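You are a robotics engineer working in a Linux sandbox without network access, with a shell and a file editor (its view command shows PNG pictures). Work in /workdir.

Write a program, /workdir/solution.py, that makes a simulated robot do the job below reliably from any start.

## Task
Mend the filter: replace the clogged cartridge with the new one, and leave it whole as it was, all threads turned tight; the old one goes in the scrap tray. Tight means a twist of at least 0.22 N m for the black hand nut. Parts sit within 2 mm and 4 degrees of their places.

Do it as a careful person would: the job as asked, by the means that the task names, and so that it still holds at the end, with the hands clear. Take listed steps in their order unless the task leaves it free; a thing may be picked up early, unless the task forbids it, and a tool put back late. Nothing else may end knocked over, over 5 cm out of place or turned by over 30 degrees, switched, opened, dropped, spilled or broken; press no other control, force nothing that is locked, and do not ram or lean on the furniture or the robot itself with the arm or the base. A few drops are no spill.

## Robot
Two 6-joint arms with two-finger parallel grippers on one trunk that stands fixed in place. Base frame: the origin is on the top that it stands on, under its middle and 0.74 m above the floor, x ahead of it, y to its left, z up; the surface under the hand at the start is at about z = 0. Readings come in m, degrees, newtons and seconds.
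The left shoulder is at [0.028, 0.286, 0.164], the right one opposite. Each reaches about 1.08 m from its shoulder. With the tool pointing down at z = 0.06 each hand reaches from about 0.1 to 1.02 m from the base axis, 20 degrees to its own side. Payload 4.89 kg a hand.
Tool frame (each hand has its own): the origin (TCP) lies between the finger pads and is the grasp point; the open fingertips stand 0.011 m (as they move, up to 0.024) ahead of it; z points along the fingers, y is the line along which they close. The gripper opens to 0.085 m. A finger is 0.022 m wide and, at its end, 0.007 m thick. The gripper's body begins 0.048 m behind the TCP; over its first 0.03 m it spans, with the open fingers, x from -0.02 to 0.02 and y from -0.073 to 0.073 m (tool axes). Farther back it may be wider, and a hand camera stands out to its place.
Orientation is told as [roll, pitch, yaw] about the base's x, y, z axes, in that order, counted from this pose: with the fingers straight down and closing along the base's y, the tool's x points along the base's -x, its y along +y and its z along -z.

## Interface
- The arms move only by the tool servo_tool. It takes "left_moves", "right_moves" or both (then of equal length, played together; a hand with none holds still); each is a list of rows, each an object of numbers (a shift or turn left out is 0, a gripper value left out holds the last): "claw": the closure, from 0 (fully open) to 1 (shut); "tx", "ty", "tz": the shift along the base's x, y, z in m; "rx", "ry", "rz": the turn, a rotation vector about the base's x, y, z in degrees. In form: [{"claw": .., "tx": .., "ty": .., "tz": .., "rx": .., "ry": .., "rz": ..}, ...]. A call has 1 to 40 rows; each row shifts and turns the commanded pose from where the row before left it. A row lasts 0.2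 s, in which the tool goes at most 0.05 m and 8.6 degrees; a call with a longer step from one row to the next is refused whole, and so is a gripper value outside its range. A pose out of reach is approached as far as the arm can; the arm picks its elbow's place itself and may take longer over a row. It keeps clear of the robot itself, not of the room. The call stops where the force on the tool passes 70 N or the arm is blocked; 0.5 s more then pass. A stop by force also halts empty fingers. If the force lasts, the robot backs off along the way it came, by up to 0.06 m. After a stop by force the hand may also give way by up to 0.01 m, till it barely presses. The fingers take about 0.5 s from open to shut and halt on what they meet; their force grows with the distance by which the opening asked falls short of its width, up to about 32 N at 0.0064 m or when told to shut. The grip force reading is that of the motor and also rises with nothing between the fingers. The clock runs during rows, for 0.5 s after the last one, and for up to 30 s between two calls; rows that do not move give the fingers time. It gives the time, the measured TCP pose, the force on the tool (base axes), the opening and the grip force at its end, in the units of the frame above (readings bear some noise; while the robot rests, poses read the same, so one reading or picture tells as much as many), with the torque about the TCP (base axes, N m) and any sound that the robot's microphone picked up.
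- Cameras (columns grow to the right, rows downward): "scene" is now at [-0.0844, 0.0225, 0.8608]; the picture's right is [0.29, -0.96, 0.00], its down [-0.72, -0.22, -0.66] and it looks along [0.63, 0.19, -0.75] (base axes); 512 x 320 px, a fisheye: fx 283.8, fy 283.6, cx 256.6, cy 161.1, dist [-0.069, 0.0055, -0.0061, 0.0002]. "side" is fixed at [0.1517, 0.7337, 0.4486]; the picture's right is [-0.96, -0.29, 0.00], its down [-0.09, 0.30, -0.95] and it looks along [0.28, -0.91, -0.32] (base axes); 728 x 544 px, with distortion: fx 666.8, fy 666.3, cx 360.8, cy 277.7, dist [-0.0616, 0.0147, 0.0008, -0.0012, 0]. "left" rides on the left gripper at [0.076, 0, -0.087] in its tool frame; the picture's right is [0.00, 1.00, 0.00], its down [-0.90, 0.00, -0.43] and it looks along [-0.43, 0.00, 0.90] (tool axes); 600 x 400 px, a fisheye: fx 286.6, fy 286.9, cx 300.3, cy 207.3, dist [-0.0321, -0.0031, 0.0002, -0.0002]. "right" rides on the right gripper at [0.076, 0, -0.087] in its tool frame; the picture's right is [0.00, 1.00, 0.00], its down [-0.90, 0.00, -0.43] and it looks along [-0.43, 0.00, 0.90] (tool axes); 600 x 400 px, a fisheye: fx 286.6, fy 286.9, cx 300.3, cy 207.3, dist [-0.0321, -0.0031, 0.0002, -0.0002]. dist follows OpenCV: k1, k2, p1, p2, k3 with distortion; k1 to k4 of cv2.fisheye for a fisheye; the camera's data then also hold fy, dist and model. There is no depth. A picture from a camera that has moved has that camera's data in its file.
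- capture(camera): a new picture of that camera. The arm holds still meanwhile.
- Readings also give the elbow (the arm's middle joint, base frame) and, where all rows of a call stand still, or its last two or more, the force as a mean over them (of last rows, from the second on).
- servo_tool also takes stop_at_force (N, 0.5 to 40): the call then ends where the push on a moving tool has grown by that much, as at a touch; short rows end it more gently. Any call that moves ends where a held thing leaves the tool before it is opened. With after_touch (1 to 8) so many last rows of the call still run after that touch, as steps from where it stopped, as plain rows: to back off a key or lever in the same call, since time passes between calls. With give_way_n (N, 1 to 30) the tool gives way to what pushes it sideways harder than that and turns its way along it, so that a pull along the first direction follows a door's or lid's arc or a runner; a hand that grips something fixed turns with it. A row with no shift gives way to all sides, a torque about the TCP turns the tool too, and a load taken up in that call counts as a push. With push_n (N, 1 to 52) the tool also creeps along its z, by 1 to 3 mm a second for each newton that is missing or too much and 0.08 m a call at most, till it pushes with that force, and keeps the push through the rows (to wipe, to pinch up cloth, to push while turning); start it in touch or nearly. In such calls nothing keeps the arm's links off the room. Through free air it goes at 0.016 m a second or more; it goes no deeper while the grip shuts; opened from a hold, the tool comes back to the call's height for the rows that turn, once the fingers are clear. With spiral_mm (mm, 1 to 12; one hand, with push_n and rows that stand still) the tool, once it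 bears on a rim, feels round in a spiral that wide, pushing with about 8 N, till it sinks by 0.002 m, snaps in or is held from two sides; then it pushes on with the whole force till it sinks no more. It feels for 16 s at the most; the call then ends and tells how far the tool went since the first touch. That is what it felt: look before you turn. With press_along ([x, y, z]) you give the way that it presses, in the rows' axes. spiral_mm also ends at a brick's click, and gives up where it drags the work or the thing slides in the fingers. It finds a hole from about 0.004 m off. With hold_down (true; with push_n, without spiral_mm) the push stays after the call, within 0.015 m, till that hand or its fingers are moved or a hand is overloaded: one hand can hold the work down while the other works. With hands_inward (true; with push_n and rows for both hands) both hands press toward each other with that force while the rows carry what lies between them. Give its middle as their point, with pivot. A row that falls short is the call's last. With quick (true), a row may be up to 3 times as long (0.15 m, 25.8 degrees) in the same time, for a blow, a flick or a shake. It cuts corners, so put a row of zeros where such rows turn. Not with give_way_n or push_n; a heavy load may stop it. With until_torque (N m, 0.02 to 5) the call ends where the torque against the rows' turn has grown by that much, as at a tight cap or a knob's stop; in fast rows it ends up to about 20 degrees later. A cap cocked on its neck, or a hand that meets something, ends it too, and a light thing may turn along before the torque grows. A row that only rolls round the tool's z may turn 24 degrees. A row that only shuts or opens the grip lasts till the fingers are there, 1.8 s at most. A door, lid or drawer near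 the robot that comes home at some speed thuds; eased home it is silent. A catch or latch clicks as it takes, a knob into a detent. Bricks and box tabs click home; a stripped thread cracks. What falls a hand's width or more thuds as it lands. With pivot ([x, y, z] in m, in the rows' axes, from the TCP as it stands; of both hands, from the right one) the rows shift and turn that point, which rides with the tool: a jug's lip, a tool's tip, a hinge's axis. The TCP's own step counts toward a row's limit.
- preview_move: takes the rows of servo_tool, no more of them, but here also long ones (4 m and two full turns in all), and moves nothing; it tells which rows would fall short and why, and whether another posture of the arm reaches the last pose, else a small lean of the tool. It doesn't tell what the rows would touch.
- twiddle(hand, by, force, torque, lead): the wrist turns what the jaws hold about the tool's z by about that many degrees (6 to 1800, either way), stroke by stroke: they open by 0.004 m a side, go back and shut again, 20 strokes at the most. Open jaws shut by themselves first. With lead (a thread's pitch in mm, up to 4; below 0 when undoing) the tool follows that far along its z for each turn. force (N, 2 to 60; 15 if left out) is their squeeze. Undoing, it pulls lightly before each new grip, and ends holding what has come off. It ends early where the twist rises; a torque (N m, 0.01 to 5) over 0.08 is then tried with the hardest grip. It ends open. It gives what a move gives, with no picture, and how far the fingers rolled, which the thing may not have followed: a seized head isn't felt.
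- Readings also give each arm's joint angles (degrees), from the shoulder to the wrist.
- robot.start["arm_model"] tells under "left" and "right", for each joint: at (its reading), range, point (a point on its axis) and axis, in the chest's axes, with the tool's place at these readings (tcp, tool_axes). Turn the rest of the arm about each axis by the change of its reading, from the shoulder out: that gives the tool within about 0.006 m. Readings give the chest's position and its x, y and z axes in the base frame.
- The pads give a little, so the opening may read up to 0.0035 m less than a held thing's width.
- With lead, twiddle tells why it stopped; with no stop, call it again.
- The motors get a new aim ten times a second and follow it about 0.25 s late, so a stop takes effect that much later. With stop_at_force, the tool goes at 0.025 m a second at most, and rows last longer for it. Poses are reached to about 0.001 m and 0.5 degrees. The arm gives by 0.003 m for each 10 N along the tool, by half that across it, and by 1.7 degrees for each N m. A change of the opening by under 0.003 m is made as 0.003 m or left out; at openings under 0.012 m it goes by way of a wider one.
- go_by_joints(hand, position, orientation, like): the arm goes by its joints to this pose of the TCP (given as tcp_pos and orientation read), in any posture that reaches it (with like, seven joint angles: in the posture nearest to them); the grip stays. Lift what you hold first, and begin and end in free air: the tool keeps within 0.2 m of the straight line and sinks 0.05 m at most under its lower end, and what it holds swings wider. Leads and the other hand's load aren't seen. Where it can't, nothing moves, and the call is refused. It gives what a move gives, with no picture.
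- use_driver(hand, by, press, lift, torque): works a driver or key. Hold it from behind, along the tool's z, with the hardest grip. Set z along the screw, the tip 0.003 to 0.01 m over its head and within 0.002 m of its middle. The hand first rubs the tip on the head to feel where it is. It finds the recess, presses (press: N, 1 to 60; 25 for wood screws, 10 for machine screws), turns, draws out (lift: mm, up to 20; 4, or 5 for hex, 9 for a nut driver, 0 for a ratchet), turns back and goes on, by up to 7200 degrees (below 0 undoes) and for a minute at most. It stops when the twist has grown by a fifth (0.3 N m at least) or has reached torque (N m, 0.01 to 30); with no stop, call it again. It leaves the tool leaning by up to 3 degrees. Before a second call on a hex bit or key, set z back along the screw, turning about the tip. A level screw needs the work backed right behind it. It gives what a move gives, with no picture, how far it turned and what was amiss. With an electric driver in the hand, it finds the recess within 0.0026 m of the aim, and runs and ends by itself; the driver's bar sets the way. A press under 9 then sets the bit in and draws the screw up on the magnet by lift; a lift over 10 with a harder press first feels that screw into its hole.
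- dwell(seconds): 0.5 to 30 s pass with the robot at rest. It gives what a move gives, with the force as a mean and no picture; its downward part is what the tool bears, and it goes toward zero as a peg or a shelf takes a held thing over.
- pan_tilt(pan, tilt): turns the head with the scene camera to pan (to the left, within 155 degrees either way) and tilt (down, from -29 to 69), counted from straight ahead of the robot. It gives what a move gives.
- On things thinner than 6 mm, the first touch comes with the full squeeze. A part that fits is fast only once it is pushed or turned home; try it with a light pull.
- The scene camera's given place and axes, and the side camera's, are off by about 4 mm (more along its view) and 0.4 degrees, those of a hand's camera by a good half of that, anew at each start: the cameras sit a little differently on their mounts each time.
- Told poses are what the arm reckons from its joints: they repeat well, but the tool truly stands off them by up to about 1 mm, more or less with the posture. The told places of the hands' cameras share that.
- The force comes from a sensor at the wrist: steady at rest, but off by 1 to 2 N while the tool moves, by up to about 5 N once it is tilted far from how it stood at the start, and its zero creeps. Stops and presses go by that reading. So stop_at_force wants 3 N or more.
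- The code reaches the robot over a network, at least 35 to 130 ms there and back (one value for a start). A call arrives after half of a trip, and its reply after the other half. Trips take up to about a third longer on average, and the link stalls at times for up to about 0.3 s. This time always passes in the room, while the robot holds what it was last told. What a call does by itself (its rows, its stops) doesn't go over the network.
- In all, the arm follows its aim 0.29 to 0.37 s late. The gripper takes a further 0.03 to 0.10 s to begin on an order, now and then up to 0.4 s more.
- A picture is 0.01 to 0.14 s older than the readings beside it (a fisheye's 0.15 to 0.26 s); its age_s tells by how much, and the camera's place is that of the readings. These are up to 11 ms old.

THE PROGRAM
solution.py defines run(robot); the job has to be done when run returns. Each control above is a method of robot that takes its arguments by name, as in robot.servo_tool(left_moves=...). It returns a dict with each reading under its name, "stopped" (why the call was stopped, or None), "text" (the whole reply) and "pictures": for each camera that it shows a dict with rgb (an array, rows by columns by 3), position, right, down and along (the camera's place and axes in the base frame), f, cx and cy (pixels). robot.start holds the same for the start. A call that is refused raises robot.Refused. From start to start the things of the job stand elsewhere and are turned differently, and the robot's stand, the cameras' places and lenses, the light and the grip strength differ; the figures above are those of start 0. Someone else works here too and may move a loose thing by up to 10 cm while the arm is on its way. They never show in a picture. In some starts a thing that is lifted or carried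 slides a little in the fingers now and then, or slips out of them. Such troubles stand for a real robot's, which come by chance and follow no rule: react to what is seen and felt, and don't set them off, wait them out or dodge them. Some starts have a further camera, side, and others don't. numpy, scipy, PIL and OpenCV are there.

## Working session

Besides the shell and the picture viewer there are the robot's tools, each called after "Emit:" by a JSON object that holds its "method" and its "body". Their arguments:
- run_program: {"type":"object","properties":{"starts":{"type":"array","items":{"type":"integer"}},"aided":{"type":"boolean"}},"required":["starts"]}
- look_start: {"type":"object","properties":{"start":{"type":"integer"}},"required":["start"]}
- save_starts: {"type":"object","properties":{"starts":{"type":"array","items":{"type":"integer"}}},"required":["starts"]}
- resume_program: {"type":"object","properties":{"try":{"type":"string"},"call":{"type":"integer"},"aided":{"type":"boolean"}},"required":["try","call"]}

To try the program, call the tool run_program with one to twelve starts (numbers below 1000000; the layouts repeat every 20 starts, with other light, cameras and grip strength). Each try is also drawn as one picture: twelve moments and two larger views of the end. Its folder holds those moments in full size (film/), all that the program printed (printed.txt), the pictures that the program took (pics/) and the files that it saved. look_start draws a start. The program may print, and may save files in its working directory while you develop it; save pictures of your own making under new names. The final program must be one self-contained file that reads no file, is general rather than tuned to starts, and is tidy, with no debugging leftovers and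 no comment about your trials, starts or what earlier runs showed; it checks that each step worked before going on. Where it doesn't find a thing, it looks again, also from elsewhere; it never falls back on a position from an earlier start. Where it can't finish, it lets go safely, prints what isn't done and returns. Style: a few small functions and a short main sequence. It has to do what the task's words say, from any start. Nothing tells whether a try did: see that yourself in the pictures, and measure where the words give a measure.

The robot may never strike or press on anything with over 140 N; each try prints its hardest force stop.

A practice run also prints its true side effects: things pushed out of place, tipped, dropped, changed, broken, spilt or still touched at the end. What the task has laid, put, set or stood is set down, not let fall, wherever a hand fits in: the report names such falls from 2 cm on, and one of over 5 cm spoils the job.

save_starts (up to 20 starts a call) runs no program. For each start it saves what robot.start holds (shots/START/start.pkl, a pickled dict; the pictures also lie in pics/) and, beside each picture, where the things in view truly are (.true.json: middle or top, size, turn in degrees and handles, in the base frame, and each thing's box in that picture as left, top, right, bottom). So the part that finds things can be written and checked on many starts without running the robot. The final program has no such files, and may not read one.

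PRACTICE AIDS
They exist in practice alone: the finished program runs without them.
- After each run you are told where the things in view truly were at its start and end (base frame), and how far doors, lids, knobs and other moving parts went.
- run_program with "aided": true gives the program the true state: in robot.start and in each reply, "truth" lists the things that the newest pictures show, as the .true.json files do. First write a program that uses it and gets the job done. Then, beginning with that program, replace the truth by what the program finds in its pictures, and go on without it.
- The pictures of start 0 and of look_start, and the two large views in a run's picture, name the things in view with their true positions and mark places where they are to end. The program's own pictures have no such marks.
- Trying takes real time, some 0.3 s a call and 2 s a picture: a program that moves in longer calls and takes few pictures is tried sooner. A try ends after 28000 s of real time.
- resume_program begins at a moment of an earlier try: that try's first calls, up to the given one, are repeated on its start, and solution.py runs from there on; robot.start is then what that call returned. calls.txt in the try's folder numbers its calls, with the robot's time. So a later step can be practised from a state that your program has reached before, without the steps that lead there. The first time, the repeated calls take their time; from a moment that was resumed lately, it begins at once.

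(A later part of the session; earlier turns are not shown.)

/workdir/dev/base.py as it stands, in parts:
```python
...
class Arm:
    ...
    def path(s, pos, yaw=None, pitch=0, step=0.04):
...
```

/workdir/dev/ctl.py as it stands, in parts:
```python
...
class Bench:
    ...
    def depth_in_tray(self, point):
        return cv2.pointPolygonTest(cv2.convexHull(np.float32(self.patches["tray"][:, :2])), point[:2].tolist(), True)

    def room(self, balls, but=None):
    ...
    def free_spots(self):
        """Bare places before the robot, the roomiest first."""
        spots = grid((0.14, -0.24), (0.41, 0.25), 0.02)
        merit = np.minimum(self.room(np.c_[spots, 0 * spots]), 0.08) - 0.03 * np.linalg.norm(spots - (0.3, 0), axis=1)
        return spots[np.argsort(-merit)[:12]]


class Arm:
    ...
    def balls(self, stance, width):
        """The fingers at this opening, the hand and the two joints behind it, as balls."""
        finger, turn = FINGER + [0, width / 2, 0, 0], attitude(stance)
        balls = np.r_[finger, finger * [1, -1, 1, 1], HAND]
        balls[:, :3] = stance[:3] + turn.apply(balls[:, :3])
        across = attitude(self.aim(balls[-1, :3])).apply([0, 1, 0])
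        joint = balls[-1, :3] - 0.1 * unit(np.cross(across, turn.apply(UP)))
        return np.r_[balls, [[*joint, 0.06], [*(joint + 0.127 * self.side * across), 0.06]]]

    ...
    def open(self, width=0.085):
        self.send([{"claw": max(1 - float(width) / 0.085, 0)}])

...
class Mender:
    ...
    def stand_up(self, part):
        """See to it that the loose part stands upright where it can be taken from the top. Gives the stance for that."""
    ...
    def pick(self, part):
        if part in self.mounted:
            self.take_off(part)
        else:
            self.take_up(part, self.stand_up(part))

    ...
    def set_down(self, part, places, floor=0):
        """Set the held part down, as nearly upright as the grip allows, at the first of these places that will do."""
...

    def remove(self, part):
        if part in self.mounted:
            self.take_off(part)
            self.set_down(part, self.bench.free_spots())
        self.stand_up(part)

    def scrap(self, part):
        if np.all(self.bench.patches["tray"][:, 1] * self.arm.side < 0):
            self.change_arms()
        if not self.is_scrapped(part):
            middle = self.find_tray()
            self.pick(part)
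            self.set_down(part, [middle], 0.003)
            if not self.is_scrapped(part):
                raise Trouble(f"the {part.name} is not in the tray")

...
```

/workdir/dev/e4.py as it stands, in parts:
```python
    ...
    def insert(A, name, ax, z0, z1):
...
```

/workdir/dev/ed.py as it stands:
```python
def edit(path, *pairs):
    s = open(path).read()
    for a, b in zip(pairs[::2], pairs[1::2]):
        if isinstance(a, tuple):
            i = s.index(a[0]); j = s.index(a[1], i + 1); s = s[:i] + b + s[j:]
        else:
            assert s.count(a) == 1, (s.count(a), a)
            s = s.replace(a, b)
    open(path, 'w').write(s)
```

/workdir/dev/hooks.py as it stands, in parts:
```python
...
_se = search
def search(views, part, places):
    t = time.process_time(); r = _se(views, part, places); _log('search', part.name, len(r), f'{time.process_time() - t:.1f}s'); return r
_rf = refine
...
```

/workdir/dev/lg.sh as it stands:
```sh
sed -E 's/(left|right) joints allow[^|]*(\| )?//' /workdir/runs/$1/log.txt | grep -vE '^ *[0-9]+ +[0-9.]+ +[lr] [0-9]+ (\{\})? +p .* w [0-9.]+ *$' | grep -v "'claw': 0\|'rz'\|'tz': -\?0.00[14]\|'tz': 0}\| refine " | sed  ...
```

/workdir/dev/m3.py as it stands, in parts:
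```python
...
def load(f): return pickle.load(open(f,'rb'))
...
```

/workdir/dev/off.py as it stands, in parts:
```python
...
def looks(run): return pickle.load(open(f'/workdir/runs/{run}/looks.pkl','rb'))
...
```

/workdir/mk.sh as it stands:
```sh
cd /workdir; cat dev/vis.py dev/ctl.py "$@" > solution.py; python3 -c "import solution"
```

```bash
cd /workdir && for r in 029_start152 030_start144; do echo == $r; sh dev/lg.sh $r | awk '/DROP clogged/{f=1} /refit new/{f=0} f' | grep -v "match clogged cartridge 0.[0-5]" | cut -c1-200 | grep -v "preview\|> \(locate\|survey\|stand_up\|find_tray\)"; done; for r in 030_start150 030_start146; do echo == $r; sh dev/lg.sh $r | awk '/DROP clogged/{f=1} /Traceback/{f=0} f' | grep "match\|search"| cut -c1-150; done
```

```text
== 029_start152
 299 521.3 DROP clogged cartridge [ 319.3 -217.3 278.6]
 300 522.2 !! Trouble('the clogged cartridge slipped out of the fingers') [ 319.4 -217.3 278.6 0.1 0.1 -3.1] 
 300 522.2 > recover
 304 527.8 > scrap clogged cartridge
 308 530.8 patch 1.1073488372093023 (316.1999816894531, -245.39996337890625) [0.317, -0.247, 0.015]
 314 539.2 match clogged cartridge 0.87 [ 298.9 -207.2 37.1] ax (109, 21) ERR [-1.1 0.8 -2.9] tilt 69
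 314 539.2 match clogged cartridge 0.81 [ 301.7 -205.7 35.9] ax (114, 23) ERR [ 1.7 2.3 -4.1] tilt 69
 314 539.2 match clogged cartridge 0.85 [ 297.5 -207.6 36.4] ax (107, 22) ERR [-2.5 0.4 -3.6] tilt 69
 314 539.2 search clogged cartridge 3 6.9s
 317 551.3 match clogged cartridge 0.93 [ 298.8 -208.5 36.5] ax (110, 21) ERR [-1.2 -0.5 -3.5] tilt 69
 318 551.3 > take_up clogged cartridge
 321 565.9 r 23 saf6 p [ 281.3 -157.4 81.9] [0.3, 55.2, 110.0] F [-0.4, -1.3, 1.0] w 0.0585 
 323 566.8 match clogged cartridge 0.76 [ 298.8 -208.9 38.3] ax (109, 21) ERR [-1.2 -0.9 -1.7] tilt 69
 325 571.3 r 9 saf6 p [ 293.0 -192.6 58.3] [0.4, 55.1, 110.0] F [0.0, -1.1, 0.5] w 0.0585 
 327 572.2 match clogged cartridge 0.63 [ 298.6 -208.6 39.0] ax (109, 21) ERR [-1.4 -0.6 -1.0] tilt 69
 328 573.5 r 1 {'claw': 1} p [ 292.9 -192.6 58.4] [0.3, 55.2, 110.0] F [-0.4, -1.3, 0.9] w 0.0411 
 330 576.3 > set_down clogged cartridge
 334 585.3 r 20 saf6 p [ 206.3 -110.1 100.2] [0.0, -13.9, 119.7] F [-0.2, 1.0, 0.0] w 0.0411 
 336 586.2 hold clogged cartridge [0.69, 0.68, 0.33, 0.65, 0.12, 0.69, 0.69, 0.7, 0.36, 0.44] [ 6.3 0.0 -25.0] [13.9 -0.0] -> [ 7.5 0.7 -26.5] [13.9 0.0] | [198.9 -98.6 76.4] ax [0.0 0.1] ERR [-2.1 1.
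 338 590.7 r 14 saf4 p [ 207.6 -111.0 70.5] [-0.1, -14.0, 120.1] F [-0.6, 0.5, 0.5] w 0.0411 TOUCH
 344 598.2 match clogged cartridge 0.84 [ 198.6 -100.2 43.7] ERR [-3.4 0.8 -3.3] tilt 0
 345 598.2 > take_up clogged cartridge
 348 605.3 r 15 saf6 p [ 198.6 -100.1 126.3] [-0.2, 0.0, 150.1] F [0.0, 0.8, 0.7] w 0.0581 
 350 606.2 match clogged cartridge 0.89 [ 199.8 -100.4 46.0] ERR [-2.2 0.6 -1.0] tilt 0
 352 610.8 r 10 saf6 p [ 199.5 -100.4 81.3] [-0.1, -0.1, 150.1] F [0.1, 0.8, 1.1] w 0.0581 
 354 611.7 match clogged cartridge 0.81 [ 199.7 -100.6 45.5] ERR [-2.3 0.4 -1.5] tilt 0
 355 613.7 r 1 {'claw': 1} p [ 199.4 -100.4 81.6] [-0.2, 0.0, 150.1] F [-0.6, 0.0, 3.8] w 0.0407 
 355 613.7 > set_down clogged cartridge
 359 622.1 r 17 saf6 p [ 317.1 -245.4 115.8] [-0.2, -0.1, 150.1] F [0.2, 0.1, -0.1] w 0.0407 
 361 623.0 hold clogged cartridge [0.73, 0.76, 0.33, 0.69, 0.08, 0.76, 0.76, 0.55, 0.58, 0.39] [ -0.2 0.0 -35.9] [-0.0 -0.0] -> [ 0.0 0.1 -36.5] [-0.0 0.0] | [ 317.0 -245.3 79.3] ax [-0.0 -0.2] ERR [-
 363 627.6 r 14 saf4 p [ 316.8 -245.6 85.8] [-0.1, 0.4, 149.6] F [0.3, -0.1, 1.4] w 0.0407 TOUCH
 370 637.8 patch 1.1103255813953488 (315.91998291015625, -245.43997192382812) [0.317, -0.247, 0.015]
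 373 642.6 match clogged cartridge 0.84 [ 317.5 -246.9 49.1] ERR [-1.5 0.1 -1.9] tilt 0
== 030_start144
 202 352.4 DROP clogged cartridge [ 263.6 -163.2 279.3]
 203 353.2 !! Trouble('the clogged cartridge slipped out of the fingers') [ 263.6 -163.2 279.3 -0.2 -0.3 -27.5] 
 203 353.2 > recover
 207 358.8 > scrap clogged cartridge
 211 362.0 patch 1.1207441860465117 (286.47186279296875, -215.955078125) [0.286, -0.218, 0.015]
 217 369.9 match clogged cartridge 0.62 [ 252.7 -230.1 35.1] ax (81, -4) ERR [ 1.7 2.9 -1.9] tilt 73
 217 369.9 match clogged cartridge 0.87 [ 252.5 -232.5 35.1] ax (-100, 17) ERR [ 1.5 0.5 -1.9] tilt 73
 217 369.9 match clogged cartridge 0.67 [ 245.8 -231.5 34.5] ax (-109, 16) ERR [-5.2 1.5 -2.5] tilt 73
 217 369.9 search clogged cartridge 1 7.8s
 220 382.8 match clogged cartridge 0.95 [ 251.7 -233.7 33.4] ax (-100, 17) ERR [ 0.7 -0.7 -3.6] tilt 73
 221 382.8 > take_up clogged cartridge
 224 397.6 r 27 saf6 p [ 262.2 -180.0 69.1] [0.0, 54.9, 79.8] F [-2.3, 1.5, 1.5] w 0.0579 
 226 398.5 match clogged cartridge 0.95 [ 251.0 -233.6 35.2] ax (-100, 17) ERR [-0.0 -0.6 -1.8] tilt 73
 228 403.0 r 10 saf6 p [ 254.4 -216.7 43.2] [0.0, 55.3, 79.7] F [-2.4, 1.5, 1.7] w 0.0579 
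 230 403.9 match clogged cartridge 0.91 [ 251.0 -233.4 35.7] ax (-100, 16) ERR [ 0.0 0.6 -1.3] tilt 73
 231 405.7 r 1 {'claw': 1} p [ 254.5 -216.6 43.3] [-0.1, 55.3, 79.7] F [-2.1, 1.0, 1.3] w 0.0403 
 233 408.4 > set_down clogged cartridge
 239 423.4 r 28 saf6 p [139.8 125.8 64.6] [-0.1, 39.1, -90.0] F [-0.4, -1.8, 0.8] w 0.0403 
 241 424.2 hold clogged cartridge [0.85, 0.86, 0.29, 0.3, 0.08, 0.85, 0.86, 0.31, 0.41, 0.51] [ -3.5 0.0 -18.3] [44.3 -0.0] -> [ -3.4 0.3 -22.0] [44.3 0.0] | [140.1 142.4 49.4] ax (-90, 0) ERR [ 0.1 1
 243 428.6 r 14 saf4 p [140.0 122.9 34.5] [0.0, 39.5, -90.0] F [-0.2, -1.3, 0.2] w 0.0403 TOUCH
 250 442.9 match clogged cartridge 0.91 [140.3 139.1 18.5] ax (-91, -1) ERR [ 0.3 1.1 -1.5] tilt 90
 251 442.9 > take_up clogged cartridge
 255 461.4 r 28 saf6 p [140.2 83.2 60.6] [-0.2, 55.2, -90.9] F [-0.9, -1.7, 1.3] w 0.0579 
 257 462.2 match clogged cartridge 0.96 [140.3 140.2 18.2] ax (-90, 0) ERR [ 0.3 2.2 -1.8] tilt 90
 259 466.8 r 10 saf6 p [140.4 119.6 35.9] [-0.2, 55.2, -91.0] F [-0.2, -1.9, 0.9] w 0.0579 the right forearm leant on something, up to 69 N | hardest press of base, trunk or arm so far: 67 N | the arm
 259 466.8 !! Trouble('the right hand fell short of its aim') [140.4 119.6 35.9 -0.2 55.2 -91.0] 
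 259 466.8 > recover
 261 469.3 r 4 p [140.0 82.5 61.4] [-0.3, 55.2, -91.0] F [-0.7, -1.7, 0.7] w 0.0781 the right forearm leant on something, up to 8 N | hardest press of base, trunk or arm so far: 67 N
 262 470.4 > scrap clogged cartridge
 264 475.7 r 23 p [ 325.6 -216.3 299.1] [0.0, 0.2, 0.2] F [0.1, 0.3, 0.9] w 0.0848 hardest press of base, trunk or arm so far: 67 N
 265 476.6 r 1 {} p [ 325.6 -216.2 299.1] [0.0, 0.2, 0.2] F [-0.1, 0.0, 1.0] w 0.0848 hardest press of base, trunk or arm so far: 67 N
 266 476.6 patch 1.1252093023255814 (287.2706298828125, -212.28237915039062) [0.287, -0.214, 0.015]
 267 479.2 r 9 p [ 260.2 -140.6 380.4] [0.3, 0.0, 0.1] F [0.0, -0.4, 0.4] w 0.0848 hardest press of base, trunk or arm so far: 67 N
 268 480.1 r 1 {} p [ 260.2 -140.6 380.4] [0.3, 0.0, 0.1] F [0.1, -0.4, 0.4] w 0.0848 hardest press of base, trunk or arm so far: 67 N
 270 483.6 r 14 p [260.6 140.6 379.9] [-0.2, 0.0, -0.4] F [0.0, -0.3, 0.0] w 0.0848 hardest press of base, trunk or arm so far: 67 N
 271 484.5 r 1 {} p [260.6 140.5 380.0] [-0.2, 0.0, -0.4] F [0.1, -0.1, 0.1] w 0.0848 hardest press of base, trunk or arm so far: 67 N
 272 484.5 match clogged cartridge 0.89 [138.6 138.8 20.7] ax (90, 0) ERR [-1.4 0.8 0.7] tilt 90
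 272 484.5 match clogged cartridge 0.78 [139.3 140.3 27.0] ax (90, 10) ERR [-0.7 2.3 7.0] tilt 90
 272 484.5 search clogged cartridge 2 7.0s
 273 498.1 r 28 p [238.8 138.8 240.8] [0.2, -0.3, -168.9] F [-0.1, 0.1, 1.2] w 0.0848 hardest press of base, trunk or arm so far: 67 N
 274 499.0 r 1 {} p [238.8 138.7 240.9] [0.2, -0.3, -168.9] F [-0.2, 0.0, 1.2] w 0.0848 hardest press of base, trunk or arm so far: 67 N
 275 499.0 match clogged cartridge 0.96 [138.2 138.9 17.1] ax (90, 0) ERR [-1.8 0.9 -2.9] tilt 90
 276 499.0 > take_up clogged cartridge
 278 504.4 r 17 p [138.2 138.5 198.3] [-0.2, 0.2, 90.4] F [0.4, -0.6, 0.2] w 0.0579 hardest press of base, trunk or arm so far: 67 N
 279 509.8 r 24 saf6 p [138.3 138.4 78.4] [-0.2, 0.2, 90.4] F [-0.3, -0.3, 0.9] w 0.0579 hardest press of base, trunk or arm so far: 67 N
 280 510.6 r 1 {} p [138.3 138.2 78.2] [-0.2, 0.2, 90.4] F [-0.3, -0.3, 0.6] w 0.0579 hardest press of base, trunk or arm so far: 67 N
 281 510.6 match clogged cartridge 0.97 [140.3 140.2 18.0] ax (90, 0) ERR [ 0.3 2.2 -2.0] tilt 90
 282 512.5 r 5 p [140.6 140.3 78.0] [0.3, -0.3, 90.4] F [-0.2, -0.7, 0.8] w 0.0579 hardest press of base, trunk or arm so far: 67 N
 283 515.2 r 10 saf6 p [140.5 140.1 31.0] [-0.2, 0.3, 90.4] F [-0.4, -0.6, 0.6] w 0.0579 hardest press of base, trunk or arm so far: 67 N
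 284 516.0 r 1 {} p [140.5 140.1 31.0] [-0.2, 0.2, 90.4] F [-0.3, -1.0, 1.1] w 0.0579 hardest press of base, trunk or arm so far: 67 N
 285 516.0 match clogged cartridge 0.97 [139.8 140.3 18.5] ax (90, 0) ERR [-0.2 2.3 -1.5] tilt 90
 286 517.8 r 1 {'claw': 1} p [140.5 140.0 31.1] [-0.1, 0.2, 90.4] F [0.1, -1.1, 1.4] w 0.0403 hardest press of base, trunk or arm so far: 67 N
 287 519.1 r 3 p [140.5 140.3 61.0] [-0.2, 0.2, 90.4] F [0.0, -0.5, -1.1] w 0.0403 hardest press of base, trunk or arm so far: 67 N
 288 520.3 r 3 saf4 p [142.7 135.7 61.5] [-0.2, 0.2, 90.4] F [-0.1, -0.2, -0.6] w 0.0403 hardest press of base, trunk or arm so far: 67 N
 289 521.8 r 4 p [142.6 134.9 105.5] [-0.1, 0.2, 90.4] F [-0.4, -0.5, -0.4] w 0.0403 hardest press of base, trunk or arm so far: 67 N
 289 521.8 > set_down clogged cartridge
 306 526.8 r 15 p [140.8 139.8 198.2] [0.3, -0.2, 149.9] F [-0.1, 0.1, 0.4] w 0.0403 hardest press of base, trunk or arm so far: 67 N
 307 532.9 r 27 saf6 p [140.5 140.3 63.4] [-0.2, 0.0, 149.9] F [-0.2, -0.1, -0.2] w 0.0403 hardest press of base, trunk or arm so far: 67 N
 308 533.7 r 1 {} p [140.5 140.3 63.6] [-0.2, 0.0, 149.9] F [-0.3, -0.2, -0.4] w 0.0403 hardest press of base, trunk or arm so far: 67 N
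 309 533.7 hold clogged cartridge [0.95, 0.96, 0.49, 0.04, 0.05, 0.95, 0.95, 0.71, 0.15, 0.47] [ 0.3 0.0 -12.5] [57.3 -0.0] -> [ -0.8 -0.4 -12.2] [57.3 -0.0] | [141.4 140.3 51.4] ax (150, 0) ERR [-0.6
 310 535.2 r 2 p [139.0 139.8 57.8] [-0.2, 0.0, 149.9] F [-0.1, -0.5, 0.4] w 0.0403 hardest press of base, trunk or arm so far: 67 N
 311 538.5 r 14 saf4 p [138.7 139.6 30.8] [-0.2, 0.1, 149.9] F [-0.2, 0.0, 1.0] w 0.0403 hardest press of base, trunk or arm so far: 67 N | TOUCH
 313 540.8 r 3 p [138.6 139.6 76.2] [0.3, -0.1, 150.4] F [-0.1, 0.0, -0.6] w 0.0608 hardest press of base, trunk or arm so far: 67 N
 315 545.3 r 14 p [239.4 140.3 240.0] [-0.1, 0.0, -168.8] F [-0.4, -0.4, 0.4] w 0.0851 hardest press of base, trunk or arm so far: 67 N
 316 546.1 r 1 {} p [239.3 140.3 240.0] [-0.1, 0.0, -168.8] F [-0.3, -0.2, 0.6] w 0.0851 hardest press of base, trunk or arm so far: 67 N
 317 546.1 match clogged cartridge 0.95 [139.0 138.8 16.6] ax (150, -1) ERR [-1.0 -0.2 -3.4] tilt 90
 320 546.1 > take_up clogged cartridge
 322 556.1 r 39 p [183.7 115.4 198.0] [0.0, 45.1, -29.4] F [-1.5, -1.0, -0.4] w 0.0584 hardest press of base, trunk or arm so far: 67 N
 323 562.1 r 27 saf6 p [180.2 114.9 65.7] [0.0, 45.1, -29.9] F [-1.6, -0.2, -0.2] w 0.0584 hardest press of base, trunk or arm so far: 67 N
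 324 563.0 r 1 {} p [180.3 115.0 66.0] [0.0, 45.1, -29.9] F [-1.3, 0.1, -0.1] w 0.0584 hardest press of base, trunk or arm so far: 67 N
 325 563.0 match clogged cartridge 0.95 [139.9 140.3 18.7] ax (150, 0) ERR [-0.1 1.3 -1.3] tilt 90
 326 564.9 r 5 p [183.4 115.9 63.8] [0.0, 45.1, -29.4] F [-1.2, -0.8, -0.3] w 0.0584 hardest press of base, trunk or arm so far: 67 N
 327 567.5 r 10 saf6 p [156.2 130.8 31.7] [0.1, 45.1, -29.4] F [-1.4, -1.1, -0.3] w 0.0584 hardest press of base, trunk or arm so far: 67 N
 328 568.4 r 1 {} p [156.2 130.7 31.7] [0.0, 45.1, -29.4] F [-1.0, -1.0, 0.1] w 0.0584 hardest press of base, trunk or arm so far: 67 N
 329 568.4 match clogged cartridge 0.90 [139.9 140.2 18.5] ax (150, 0) ERR [-0.1 1.2 -1.5] tilt 90
 330 570.3 r 1 {'claw': 1} p [155.3 130.5 31.6] [0.0, 45.1, -29.7] F [-0.7, -0.9, 0.0] w 0.0403 hardest press of base, trunk or arm so far: 67 N
 331 571.5 r 3 p [155.3 130.2 61.2] [0.0, 45.0, -29.7] F [-0.7, -0.9, -0.8] w 0.0403 hardest press of base, trunk or arm so far: 67 N
 332 572.8 r 3 p [183.0 114.6 93.3] [0.0, 45.0, -29.7] F [-1.1, -0.3, -0.8] w 0.0403 hardest press of base, trunk or arm so far: 67 N
 332 572.8 > set_down clogged cartridge
 337 580.1 r 32 p [139.8 126.8 198.1] [-0.3, -45.3, 90.3] F [-0.5, -1.8, 0.0] w 0.0403 hardest press of base, trunk or arm so far: 67 N
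 338 585.0 r 21 saf6 p [139.8 126.8 95.0] [0.4, -45.3, 89.8] F [-0.5, -2.2, -0.4] w 0.0403 hardest press of base, trunk or arm so far: 67 N
 339 585.9 r 1 {} p [139.8 126.8 95.1] [0.4, -45.3, 89.8] F [-0.6, -1.9, -0.4] w 0.0403 hardest press of base, trunk or arm so far: 67 N
 340 585.9 hold clogged cartridge [0.5, 0.51, 0.48, 0.21, 0.06, 0.5, 0.54, 0.61, 0.49, 0.15] [ -4.0 0.0 -22.7] [40.6 -0.0] -> [ -5.4 -0.1 -25.0] [38.9 0.1] | [139.8 140.8 73.7] ax [ 0.1 -2.5] ERR [-0.
 341 587.2 r 1 p [139.7 127.1 93.6] [-0.1, -42.4, 90.1] F [-0.7, -1.6, 0.1] w 0.0403 hardest press of base, trunk or arm so far: 67 N
 342 590.2 r 14 saf4 p [139.9 126.9 69.3] [-0.1, -43.0, 90.1] F [-0.6, -1.7, 1.9] w 0.0403 hardest press of base, trunk or arm so far: 67 N | TOUCH
 344 592.7 r 4 p [140.1 96.5 102.1] [-0.1, -43.0, 90.0] F [-1.0, -0.8, -0.3] w 0.0608 hardest press of base, trunk or arm so far: 67 N
 346 598.8 r 22 p [240.5 138.7 239.2] [0.2, 0.0, -169.0] F [-1.1, 0.1, 0.7] w 0.0848 hardest press of base, trunk or arm so far: 67 N
 347 599.6 r 1 {} p [240.4 138.7 239.2] [0.2, 0.0, -169.0] F [-0.8, 0.0, 0.4] w 0.0848 hardest press of base, trunk or arm so far: 67 N
 348 599.6 match clogged cartridge 0.83 [136.4 137.1 41.8]
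 349 601.4 r 5 p [239.3 137.5 240.3] [-0.3, 0.1, -169.5] F [-0.7, 0.2, 1.0] w 0.0848 hardest press of base, trunk or arm so far: 67 N
 350 602.3 r 1 {} p [239.3 137.5 240.3] [-0.3, 0.1, -169.5] F [-0.6, 0.1, 0.7] w 0.0848 hardest press of base, trunk or arm so far: 67 N
 351 602.3 match clogged cartridge 0.84 [136.8 137.2 41.9]
 354 602.3 > take_up clogged cartridge
 356 608.6 r 21 p [137.3 137.4 197.7] [-0.1, -0.1, 60.1] F [-0.3, -0.1, 0.3] w 0.0579 hardest press of base, trunk or arm so far: 67 N
 357 612.2 r 15 saf6 p [137.9 137.8 127.6] [0.4, 0.2, 60.1] F [-0.2, -0.2, 0.7] w 0.0579 hardest press of base, trunk or arm so far: 67 N
 358 613.1 r 1 {} p [137.8 137.8 127.7] [0.4, 0.2, 60.1] F [-0.3, -0.5, 0.5] w 0.0579 hardest press of base, trunk or arm so far: 67 N
 359 613.1 match clogged cartridge 0.90 [140.1 138.8 45.7]
 360 614.9 r 5 p [139.7 138.7 127.8] [-0.1, 0.0, 59.6] F [-0.9, -0.2, 0.8] w 0.0579 hardest press of base, trunk or arm so far: 67 N
 361 617.6 r 10 saf6 p [139.8 138.8 80.3] [-0.1, 0.0, 60.1] F [-0.6, -0.5, 0.5] w 0.0579 hardest press of base, trunk or arm so far: 67 N
 362 618.4 r 1 {} p [139.8 138.8 80.6] [-0.1, 0.0, 60.1] F [-0.5, -0.6, 0.4] w 0.0579 hardest press of base, trunk or arm so far: 67 N
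 363 618.4 match clogged cartridge 0.85 [140.2 138.8 45.8]
 364 620.2 r 1 {'claw': 1} p [139.7 138.8 80.7] [0.0, 0.0, 60.1] F [-0.1, -1.0, 0.8] w 0.0403 hardest press of base, trunk or arm so far: 67 N
 364 620.2 > set_down clogged cartridge
 367 625.7 r 23 p [ 286.9 -212.2 197.4] [-0.1, 0.0, 60.2] F [-0.8, -0.1, -0.3] w 0.0403 hardest press of base, trunk or arm so far: 67 N
 368 629.8 r 17 saf6 p [ 286.7 -212.3 114.3] [-0.1, 0.0, 60.1] F [-0.7, -0.3, 0.2] w 0.0403 hardest press of base, trunk or arm so far: 67 N
 369 630.6 r 1 {} p [ 286.8 -212.3 114.5] [-0.1, 0.0, 60.1] F [-0.5, -0.4, 0.4] w 0.0403 hardest press of base, trunk or arm so far: 67 N
 370 630.6 hold clogged cartridge [0.72, 0.73, 0.39, 0.29, 0.18, 0.76, 0.77, 0.6, 0.45, 0.46] [ 0.2 -0.0 -34.8] [ 0.0 -0.0] -> [ 0.5 0.8 -35.0] [ 0.0 -0.0] | [ 286.4 -211.5 79.5] ax [-0.1 0.0] ERR [ 0
 371 632.0 r 1 p [ 287.8 -213.4 110.3] [0.4, 0.2, 59.6] F [-0.9, -0.2, 0.1] w 0.0403 hardest press of base, trunk or arm so far: 67 N
 372 635.0 r 15 saf4 p [ 288.1 -213.3 84.7] [-0.1, -0.1, 60.1] F [-0.7, -0.3, 1.0] w 0.0403 hardest press of base, trunk or arm so far: 67 N | TOUCH
 374 637.3 r 3 p [ 287.2 -213.6 129.7] [-0.1, -0.1, 60.1] F [0.0, 0.0, -0.8] w 0.0608 hardest press of base, trunk or arm so far: 67 N
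 377 641.9 r 14 p [ 327.4 -211.9 299.9] [0.1, -0.4, 0.2] F [-0.5, -0.4, 0.3] w 0.0848 hardest press of base, trunk or arm so far: 67 N
 378 642.8 r 1 {} p [ 327.4 -211.9 299.9] [0.1, -0.4, 0.2] F [-0.5, -0.2, 0.2] w 0.0848 hardest press of base, trunk or arm so far: 67 N
 379 642.8 patch 1.1214883720930233 (287.4353332519531, -212.54116821289062) None
 380 647.0 r 17 p [ 287.4 -159.4 240.0] [-0.2, 0.1, -102.8] F [0.0, -0.1, 0.6] w 0.0848 hardest press of base, trunk or arm so far: 67 N
 381 647.8 r 1 {} p [ 287.4 -159.4 240.1] [-0.2, 0.1, -102.8] F [0.1, 0.5, 0.2] w 0.0848 hardest press of base, trunk or arm so far: 67 N
 382 647.8 match clogged cartridge 0.78 [ 287.3 -213.0 50.5]
== 030_start150
 202 371.6 match clogged cartridge 0.00 [ 20.9 -251.6 51.0] ERR [-475.1 -183.6 30.0] tilt 90
 202 371.6 match clogged cartridge 0.00 [ 33.7 -103.1 50.7] ERR [-462.3 -35.1 29.7] tilt 90
 202 371.6 match clogged cartridge 0.00 [ 20.2 252.2 51.0] ERR [-475.8 320.2 30.0] tilt 90
 202 371.6 match clogged cartridge 0.00 [ 34.8 285.7 51.4] ERR [-461.2 353.7 30.4] tilt 90
 202 371.6 match clogged cartridge 0.00 [203.5 240.5 20.1] ax (1, 0) ERR [-292.5 308.5 -0.9] tilt 90
 202 371.6 match clogged cartridge 0.00 [203.8 248.3 20.9] ax (180, -1) ERR [-292.2 316.3 -0.1] tilt 90
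 202 371.6 match clogged cartridge 0.00 [293.3 252.6 22.7] ax (-2, 3) ERR [-202.7 320.6 1.7] tilt 90
 202 371.6 match clogged cartridge 0.00 [115.4 257.6 23.5] ax (178, 1) ERR [-380.6 325.6 2.5] tilt 90
 202 371.6 match clogged cartridge 0.00 [205.6 246.1 26.3] ax (-4, 10) ERR [-290.4 314.1 5.3] tilt 90
 202 371.6 match clogged cartridge 0.00 [201.3 235.8 31.5] ax (180, 11) ERR [-294.7 303.8 10.5] tilt 90
 202 371.6 match clogged cartridge 0.00 [294.0 248.7 36.5] ax (-5, 15) ERR [-202.0 316.7 15.5] tilt 90
 202 371.6 match clogged cartridge 0.00 [113.3 253.1 36.9] ax (-178, 15) ERR [-382.7 321.1 15.9] tilt 90
 202 371.6 search clogged cartridge 0 5.4s
== 030_start146
 194 340.7 match clogged cartridge 0.00 [ 34.8 -101.1 50.8] ERR [-460.2 -28.1 29.8] tilt 90
 194 340.7 match clogged cartridge 0.00 [ 19.3 -245.5 51.0] ERR [-475.7 -172.5 30.0] tilt 90
 194 340.7 match clogged cartridge 0.00 [26.2 91.5 50.9] ERR [-468.8 164.5 29.9] tilt 90
 194 340.7 match clogged cartridge 0.00 [ 26.1 -82.8 51.1] ERR [-468.9 -9.8 30.1] tilt 90
 194 340.7 match clogged cartridge 0.00 [234.2 90.4 16.8] ax (141, 1) ERR [-260.8 163.4 -4.2] tilt 90
 194 340.7 match clogged cartridge 0.00 [243.9 103.6 18.0] ax (141, 1) ERR [-251.1 176.6 -3.0] tilt 90
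 194 340.7 match clogged cartridge 0.00 [326.8 266.9 27.1] ax (68, 1) ERR [-168.2 339.9 6.1] tilt 90
 194 340.7 match clogged cartridge 0.00 [ 471.7 -161.4 25.3] ax (69, 0) ERR [-23.3 -88.4 4.3] tilt 90
 194 340.7 match clogged cartridge 0.00 [337.1 293.4 35.3] ax (-99, 29) ERR [-157.9 366.4 14.3] tilt 90
 194 340.7 match clogged cartridge 0.00 [371.1 251.2 38.7] ax (-180, 30) ERR [-123.9 324.2 17.7] tilt 90
 194 340.7 match clogged cartridge 0.35 [344.6 321.2 44.6] ax (-111, 23) ERR [-150.4 394.2 23.6] tilt 90
 194 340.7 match clogged cartridge 0.00 [367.2 273.8 36.8] ax (-150, 27) ERR [-127.8 346.8 15.8] tilt 90
 194 340.7 search clogged cartridge 0 5.3s
```

```bash
cd /workdir && grep -n "^ *259 " runs/030_start144/log.txt | cut -c1-420; grep -n "46[0-9]\.[0-9]" runs/030_start144/calls.txt | cut -c1-120; python3 - <<'E'
import pickle
r=pickle.load(open('runs/030_start144/looks.pkl','rb'))
for n in (250,269,272):
    if n in r: print(n,{k:v['centre'] for k,v in r[n]['truth'].items()})
E
grep -l "hardest press" runs/*/log.txt; grep -il "side effects" runs/030_start144/*.txt
```

```text
315: 259  466.8     r 10  {'stop_at_force': 6} p [140.4 119.6  35.9] [-0.2, 55.2, -91.0] F [-0.2, -1.9, 0.9] T [-0.06, 0.0, -0.04] w 0.0579 the right forearm leant on something, up to 69 N | hardest press of base, trunk or arm so far: 67 N | stopped in row 10 (right hand): the arm was blocked (forearm on something outside); the commanded pose is now the measured one
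316: 259  466.8     !! Trouble('the right hand fell short of its aim') [140.4 119.6  35.9  -0.2  55.2 -91.0] 
317: 259  466.8  > recover
255:255 461.4 s servo_tool
256:256 462.2 s servo_tool
257:257 462.3 s capture
258:258 464.1 s servo_tool
259:259 466.8 s servo_tool
260:260 467.9 s servo_tool
261:261 469.3 s servo_tool
250 {'water filter head': [0.208, -0.031, 0.076], 'new cartridge': [0.215, 0.195, 0.057], 'clear filter bell': [0.379, -0.061, 0.051], 'black hand nut': [0.36, 0.04, 0.011], 'clogged cartridge': [0.14, 0.138, 0.02], 'small green board': [0.284, 0.218, 0.005], 'water filter leaflet': [0.551, 0.04, 0.133], 'scrap tray': [0.286, -0.219, 0.015]}
269 {'water filter head': [0.208, -0.031, 0.076], 'new cartridge': [0.215, 0.195, 0.057], 'clear filter bell': [0.379, -0.061, 0.051], 'black hand nut': [0.36, 0.04, 0.011], 'clogged cartridge': [0.14, 0.138, 0.02], 'scrap tray': [0.287, -0.214, 0.015], 'water filter leaflet': [0.551, 0.04, 0.133]}
272 {'water filter head': [0.208, -0.031, 0.076], 'new cartridge': [0.215, 0.195, 0.057], 'clear filter bell': [0.379, -0.061, 0.051], 'black hand nut': [0.36, 0.04, 0.011], 'clogged cartridge': [0.14, 0.138, 0.02], 'small green board': [0.284, 0.218, 0.005], 'water filter leaflet': [0.551, 0.04, 0.133]}
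runs/030_start144/log.txt
```

```bash
cd /workdir && cat > solution.py <<'E'
import pickle
def run(robot):
    s = robot.start
    print({k: v for k, v in s.items() if k.startswith('right')})
    for c in ('scene', 'side', 'left'):
        try: robot.capture(camera=c)
        except Exception as e: print(e)
E
python3 - <<'E'
import pickle,glob
s=pickle.load(open(sorted(glob.glob('/workdir/shots/*/start.pkl'))[0],'rb'))
print(s['arm_model']['right'])
E
```

```text
{'at': [2.71, -1.02, 0.0, 93.89, 92.93, 90.0, 2.73], 'range': [[-170.0, 170.0], [-95.0, 112.0], [0.0, 0.0], [2.0, 164.0], [-66.0, 273.0], [-170.0, 170.0], [-175.0, 175.0]], 'point': [[0.06, -0.42, 0.0], [0.0535, -0.2822, 0.0], [0.0535, -0.2822, 0.0], [0.0521, -0.4134, 0.425], [0.4432, -0.3948, 0.4053], [0.4372, -0.268, 0.4053], [0.5372, -0.2632, 0.3054]], 'axis': [[0.0, 0.0, 1.0], [-0.0473, 0.9989, 0.0], [0.0, 0.0, 0.0], [-0.0473, 0.9989, 0.0], [0.0473, -0.9989, 0.0], [-0.9989, -0.0473, -0.0009], [0.0009, 0.0, -1.0]], 'slides': [False, False, False, False, False, False, False], 'tcp': [0.5373, -0.2632, 0.1634], 'tool_axes': [[-1.0, 0.0002, -0.0009], [0.0002, 1.0, 0.0], [0.0009, 0.0, -1.0]]}
```

Emit:
{"method": "resume_program", "body": {"try": "runs/030_start144", "call": 259, "aided": true}}

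```text
start 144: the program ran to its end; ended at 467 s after 3 calls; force stops 0; side effects: scrap tray is still touched; picture: runs/031_start144/film.png
truly, at the start (base frame, m): water filter head middle [0.208, -0.032, 0.076], turned -111.0 degrees; new cartridge middle [0.215, 0.195, 0.057], turned 139.0 degrees; clear filter bell middle [0.208, -0.032, 0.083], turned -111.0 degrees; black hand nut middle [0.208, -0.032, 0.144], turned -111.0 degrees; clogged cartridge middle [0.208, -0.032, 0.079], turned -111.0 degrees; scrap tray top [0.286, -0.22, 0.003], turned -103.0 degrees; water filter leaflet middle [0.551, 0.04, 0.133], turned -85.0 degrees
truly, at the end (base frame, m): water filter head middle [0.208, -0.031, 0.076], turned -111.0 degrees; new cartridge middle [0.215, 0.195, 0.057], turned 139.0 degrees; clear filter bell middle [0.379, -0.061, 0.051], turned -114.0 degrees; black hand nut middle [0.36, 0.04, 0.011], turned -95.0 degrees; clogged cartridge middle [0.14, 0.138, 0.02], turned 0.0 degrees; scrap tray top [0.288, -0.213, 0.003], turned -103.0 degrees; small green board middle [0.284, 0.218, 0.005], turned -75.0 degrees; scrap tray middle [0.288, -0.213, 0.015], turned -103.0 degrees; water filter leaflet middle [0.551, 0.04, 0.133], turned -85.0 degrees
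{'right_tcp_pos': [0.1403, 0.1194, 0.036], 'right_orientation': [-0.2, 55.2, -91.0], 'right_contact_force': [-0.2, -1.9, 0.9], 'right_ft_torque': [-0.06, 0.0, -0.04], 'right_width': 0.0579, 'right_grasp_force': 0.0, 'right_joint angles': [54.6, 40.0, 0.0, 142.2, 232.0, 62.1, 158.6], 'right_elbow': [0.2128, -0.1929, 0.4889], "right joints allow a turn about the tool's z of": [10.0, -330.0]}
```

```bash
cd /workdir && python3 - <<'E'
from PIL import Image
import glob
fs=[f for f in sorted(glob.glob('runs/031_start144/pics/*.png')) if '/000_' not in f]; print(fs)
ims=[Image.open(f).convert('RGB') for f in fs]
M=Image.new('RGB',(sum(i.width for i in ims),max(i.height for i in ims))); x=0
for i in ims: M.paste(i,(x,0)); x+=i.width
M.save('pics/m.png')
E
```

```text
['runs/031_start144/pics/300_scene.png', 'runs/031_start144/pics/301_side.png', 'runs/031_start144/pics/302_left.png']
```

View /workdir/pics/m.png

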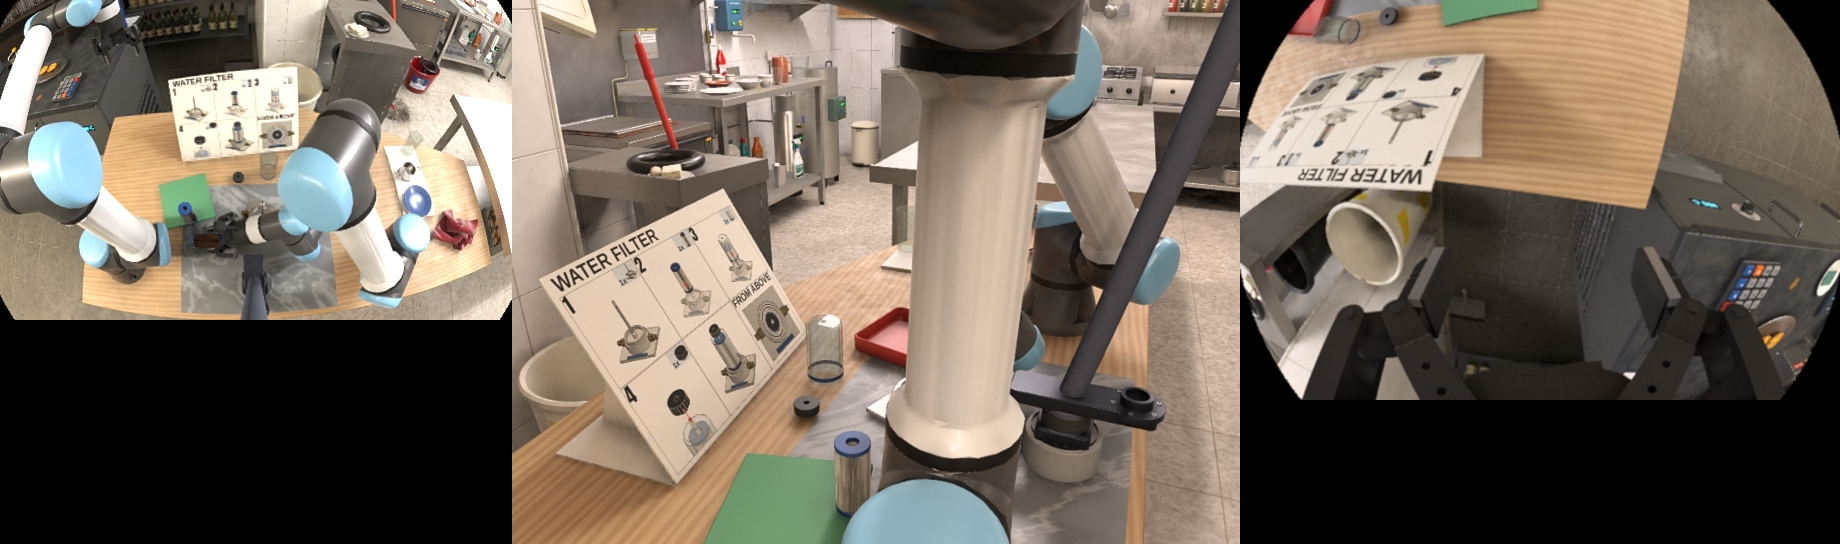

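```bash
cd /workdir/dev && cat > k1.py <<'E'
from off import *
s=pickle.load(open(sorted(glob.glob('/workdir/shots/*/start.pkl'))[0],'rb'))
def fk(hand,q):
    m=s['arm_model'][hand]; P=np.array(m['point']+[m['tcp']]); A=np.array(m['axis'],float)
    for i in range(7):
        R=Rotation.from_rotvec(A[i]*np.radians(q[i]-m['at'][i])); P[i+1:]=P[i]+R.apply(P[i+1:]-P[i]); 
        if i<6: A[i+1:]=R.apply(A[i+1:])
    return P+[0,0,.164],A
if __name__=='__main__':
    P,A=fk('right',[54.6,40,0,142.2,232,62.1,158.6]); print(P*1000); print(A*100)
    a=Arm(None,None,None,'right',-1); print(a.balls(np.array([.1403,.1194,.036,-.2,55.2,-91]),.058)[-3:]*1000)
E
python3 k1.py
```

```text
[[  60.0 -420.0  164.0]
 [ -52.4 -340.1  164.0]
 [ -52.4 -340.1  164.0]
 [ 212.6 -193.2  489.6]
 [ 203.8 -205.5   97.9]
 [ 100.3 -132.0   97.9]
 [ 138.6    2.8  117.3]
 [ 139.9  119.4   36.3]]
[[  0.0   0.0 100.0]
 [-81.5  57.9   0.0]
 [  0.0   0.0   0.0]
 [-81.5  57.9   0.0]
 [ 81.5 -57.9  -0.0]
 [-37.4 -52.6 -76.4]
 [  1.0  82.1 -57.1]]
[[ 137.7  -79.3  174.1   65.0]
 [ 100.3 -131.9   97.7   60.0]
 [ 203.8 -205.5   97.7   60.0]]
```

```bash
cd /workdir && python3 - <<'E'
import sys; sys.path.insert(0,'dev')
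from ed import edit
edit('dev/ctl.py',
"[[*joint, 0.06], [*(joint + 0.127 * self.side * across), 0.06]]", "[[*joint, 0.07], [*(joint + 0.127 * self.side * across), 0.08]]",
("    def remove(self, part):", "    def scrap("),
'''    def remove(self, part):
        """Take the part off the filter and leave it standing, anywhere but in the tray."""
        while part in self.mounted or self.bench.depth_in_tray(self.stand_up(part)) > 0:
            self.pick(part)
            self.set_down(part, self.bench.free_spots())

''',
'''        return cv2.pointPolygonTest(cv2.convexHull(np.float32(self.patches["tray"][:, :2])), point[:2].tolist(), True)
''','''        tray = np.float32(self.patches["tray"][:, :2])
        return cv2.pointPolygonTest(cv2.convexHull(tray), point[:2].tolist(), True) if len(tray) else -1
''')
edit('dev/hooks.py', "def search(views, part, places):", "def search(views, part, places, *a):", "_se(views, part, places)", "_se(views, part, places, *a)")
E
sed -i 's/^sed -E .s\/(left|right) joints allow\[^|\]\*(\\| )?\/\/./sed -E '"'"'s\/(left|right) joints allow[^|]*(\\| )?\/\/; s\/hardest press of base[^|]*(\\| )?\/\/'"'"'/' dev/lg.sh; head -c 200 dev/lg.sh; sh mk.sh dev/hooks.py dev/drop.py
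```

```text
sed -E 's/(left|right) joints allow[^|]*(\| )?//; s/hardest press of base[^|]*(\| )?//' /workdir/runs/$1/log.txt | grep -vE '^ *[0-9]+ +[0-9.]+ +[lr] [0-9]+ (\{\})? +p .* w [0-9.]+ *$' | grep -v "'cla
```

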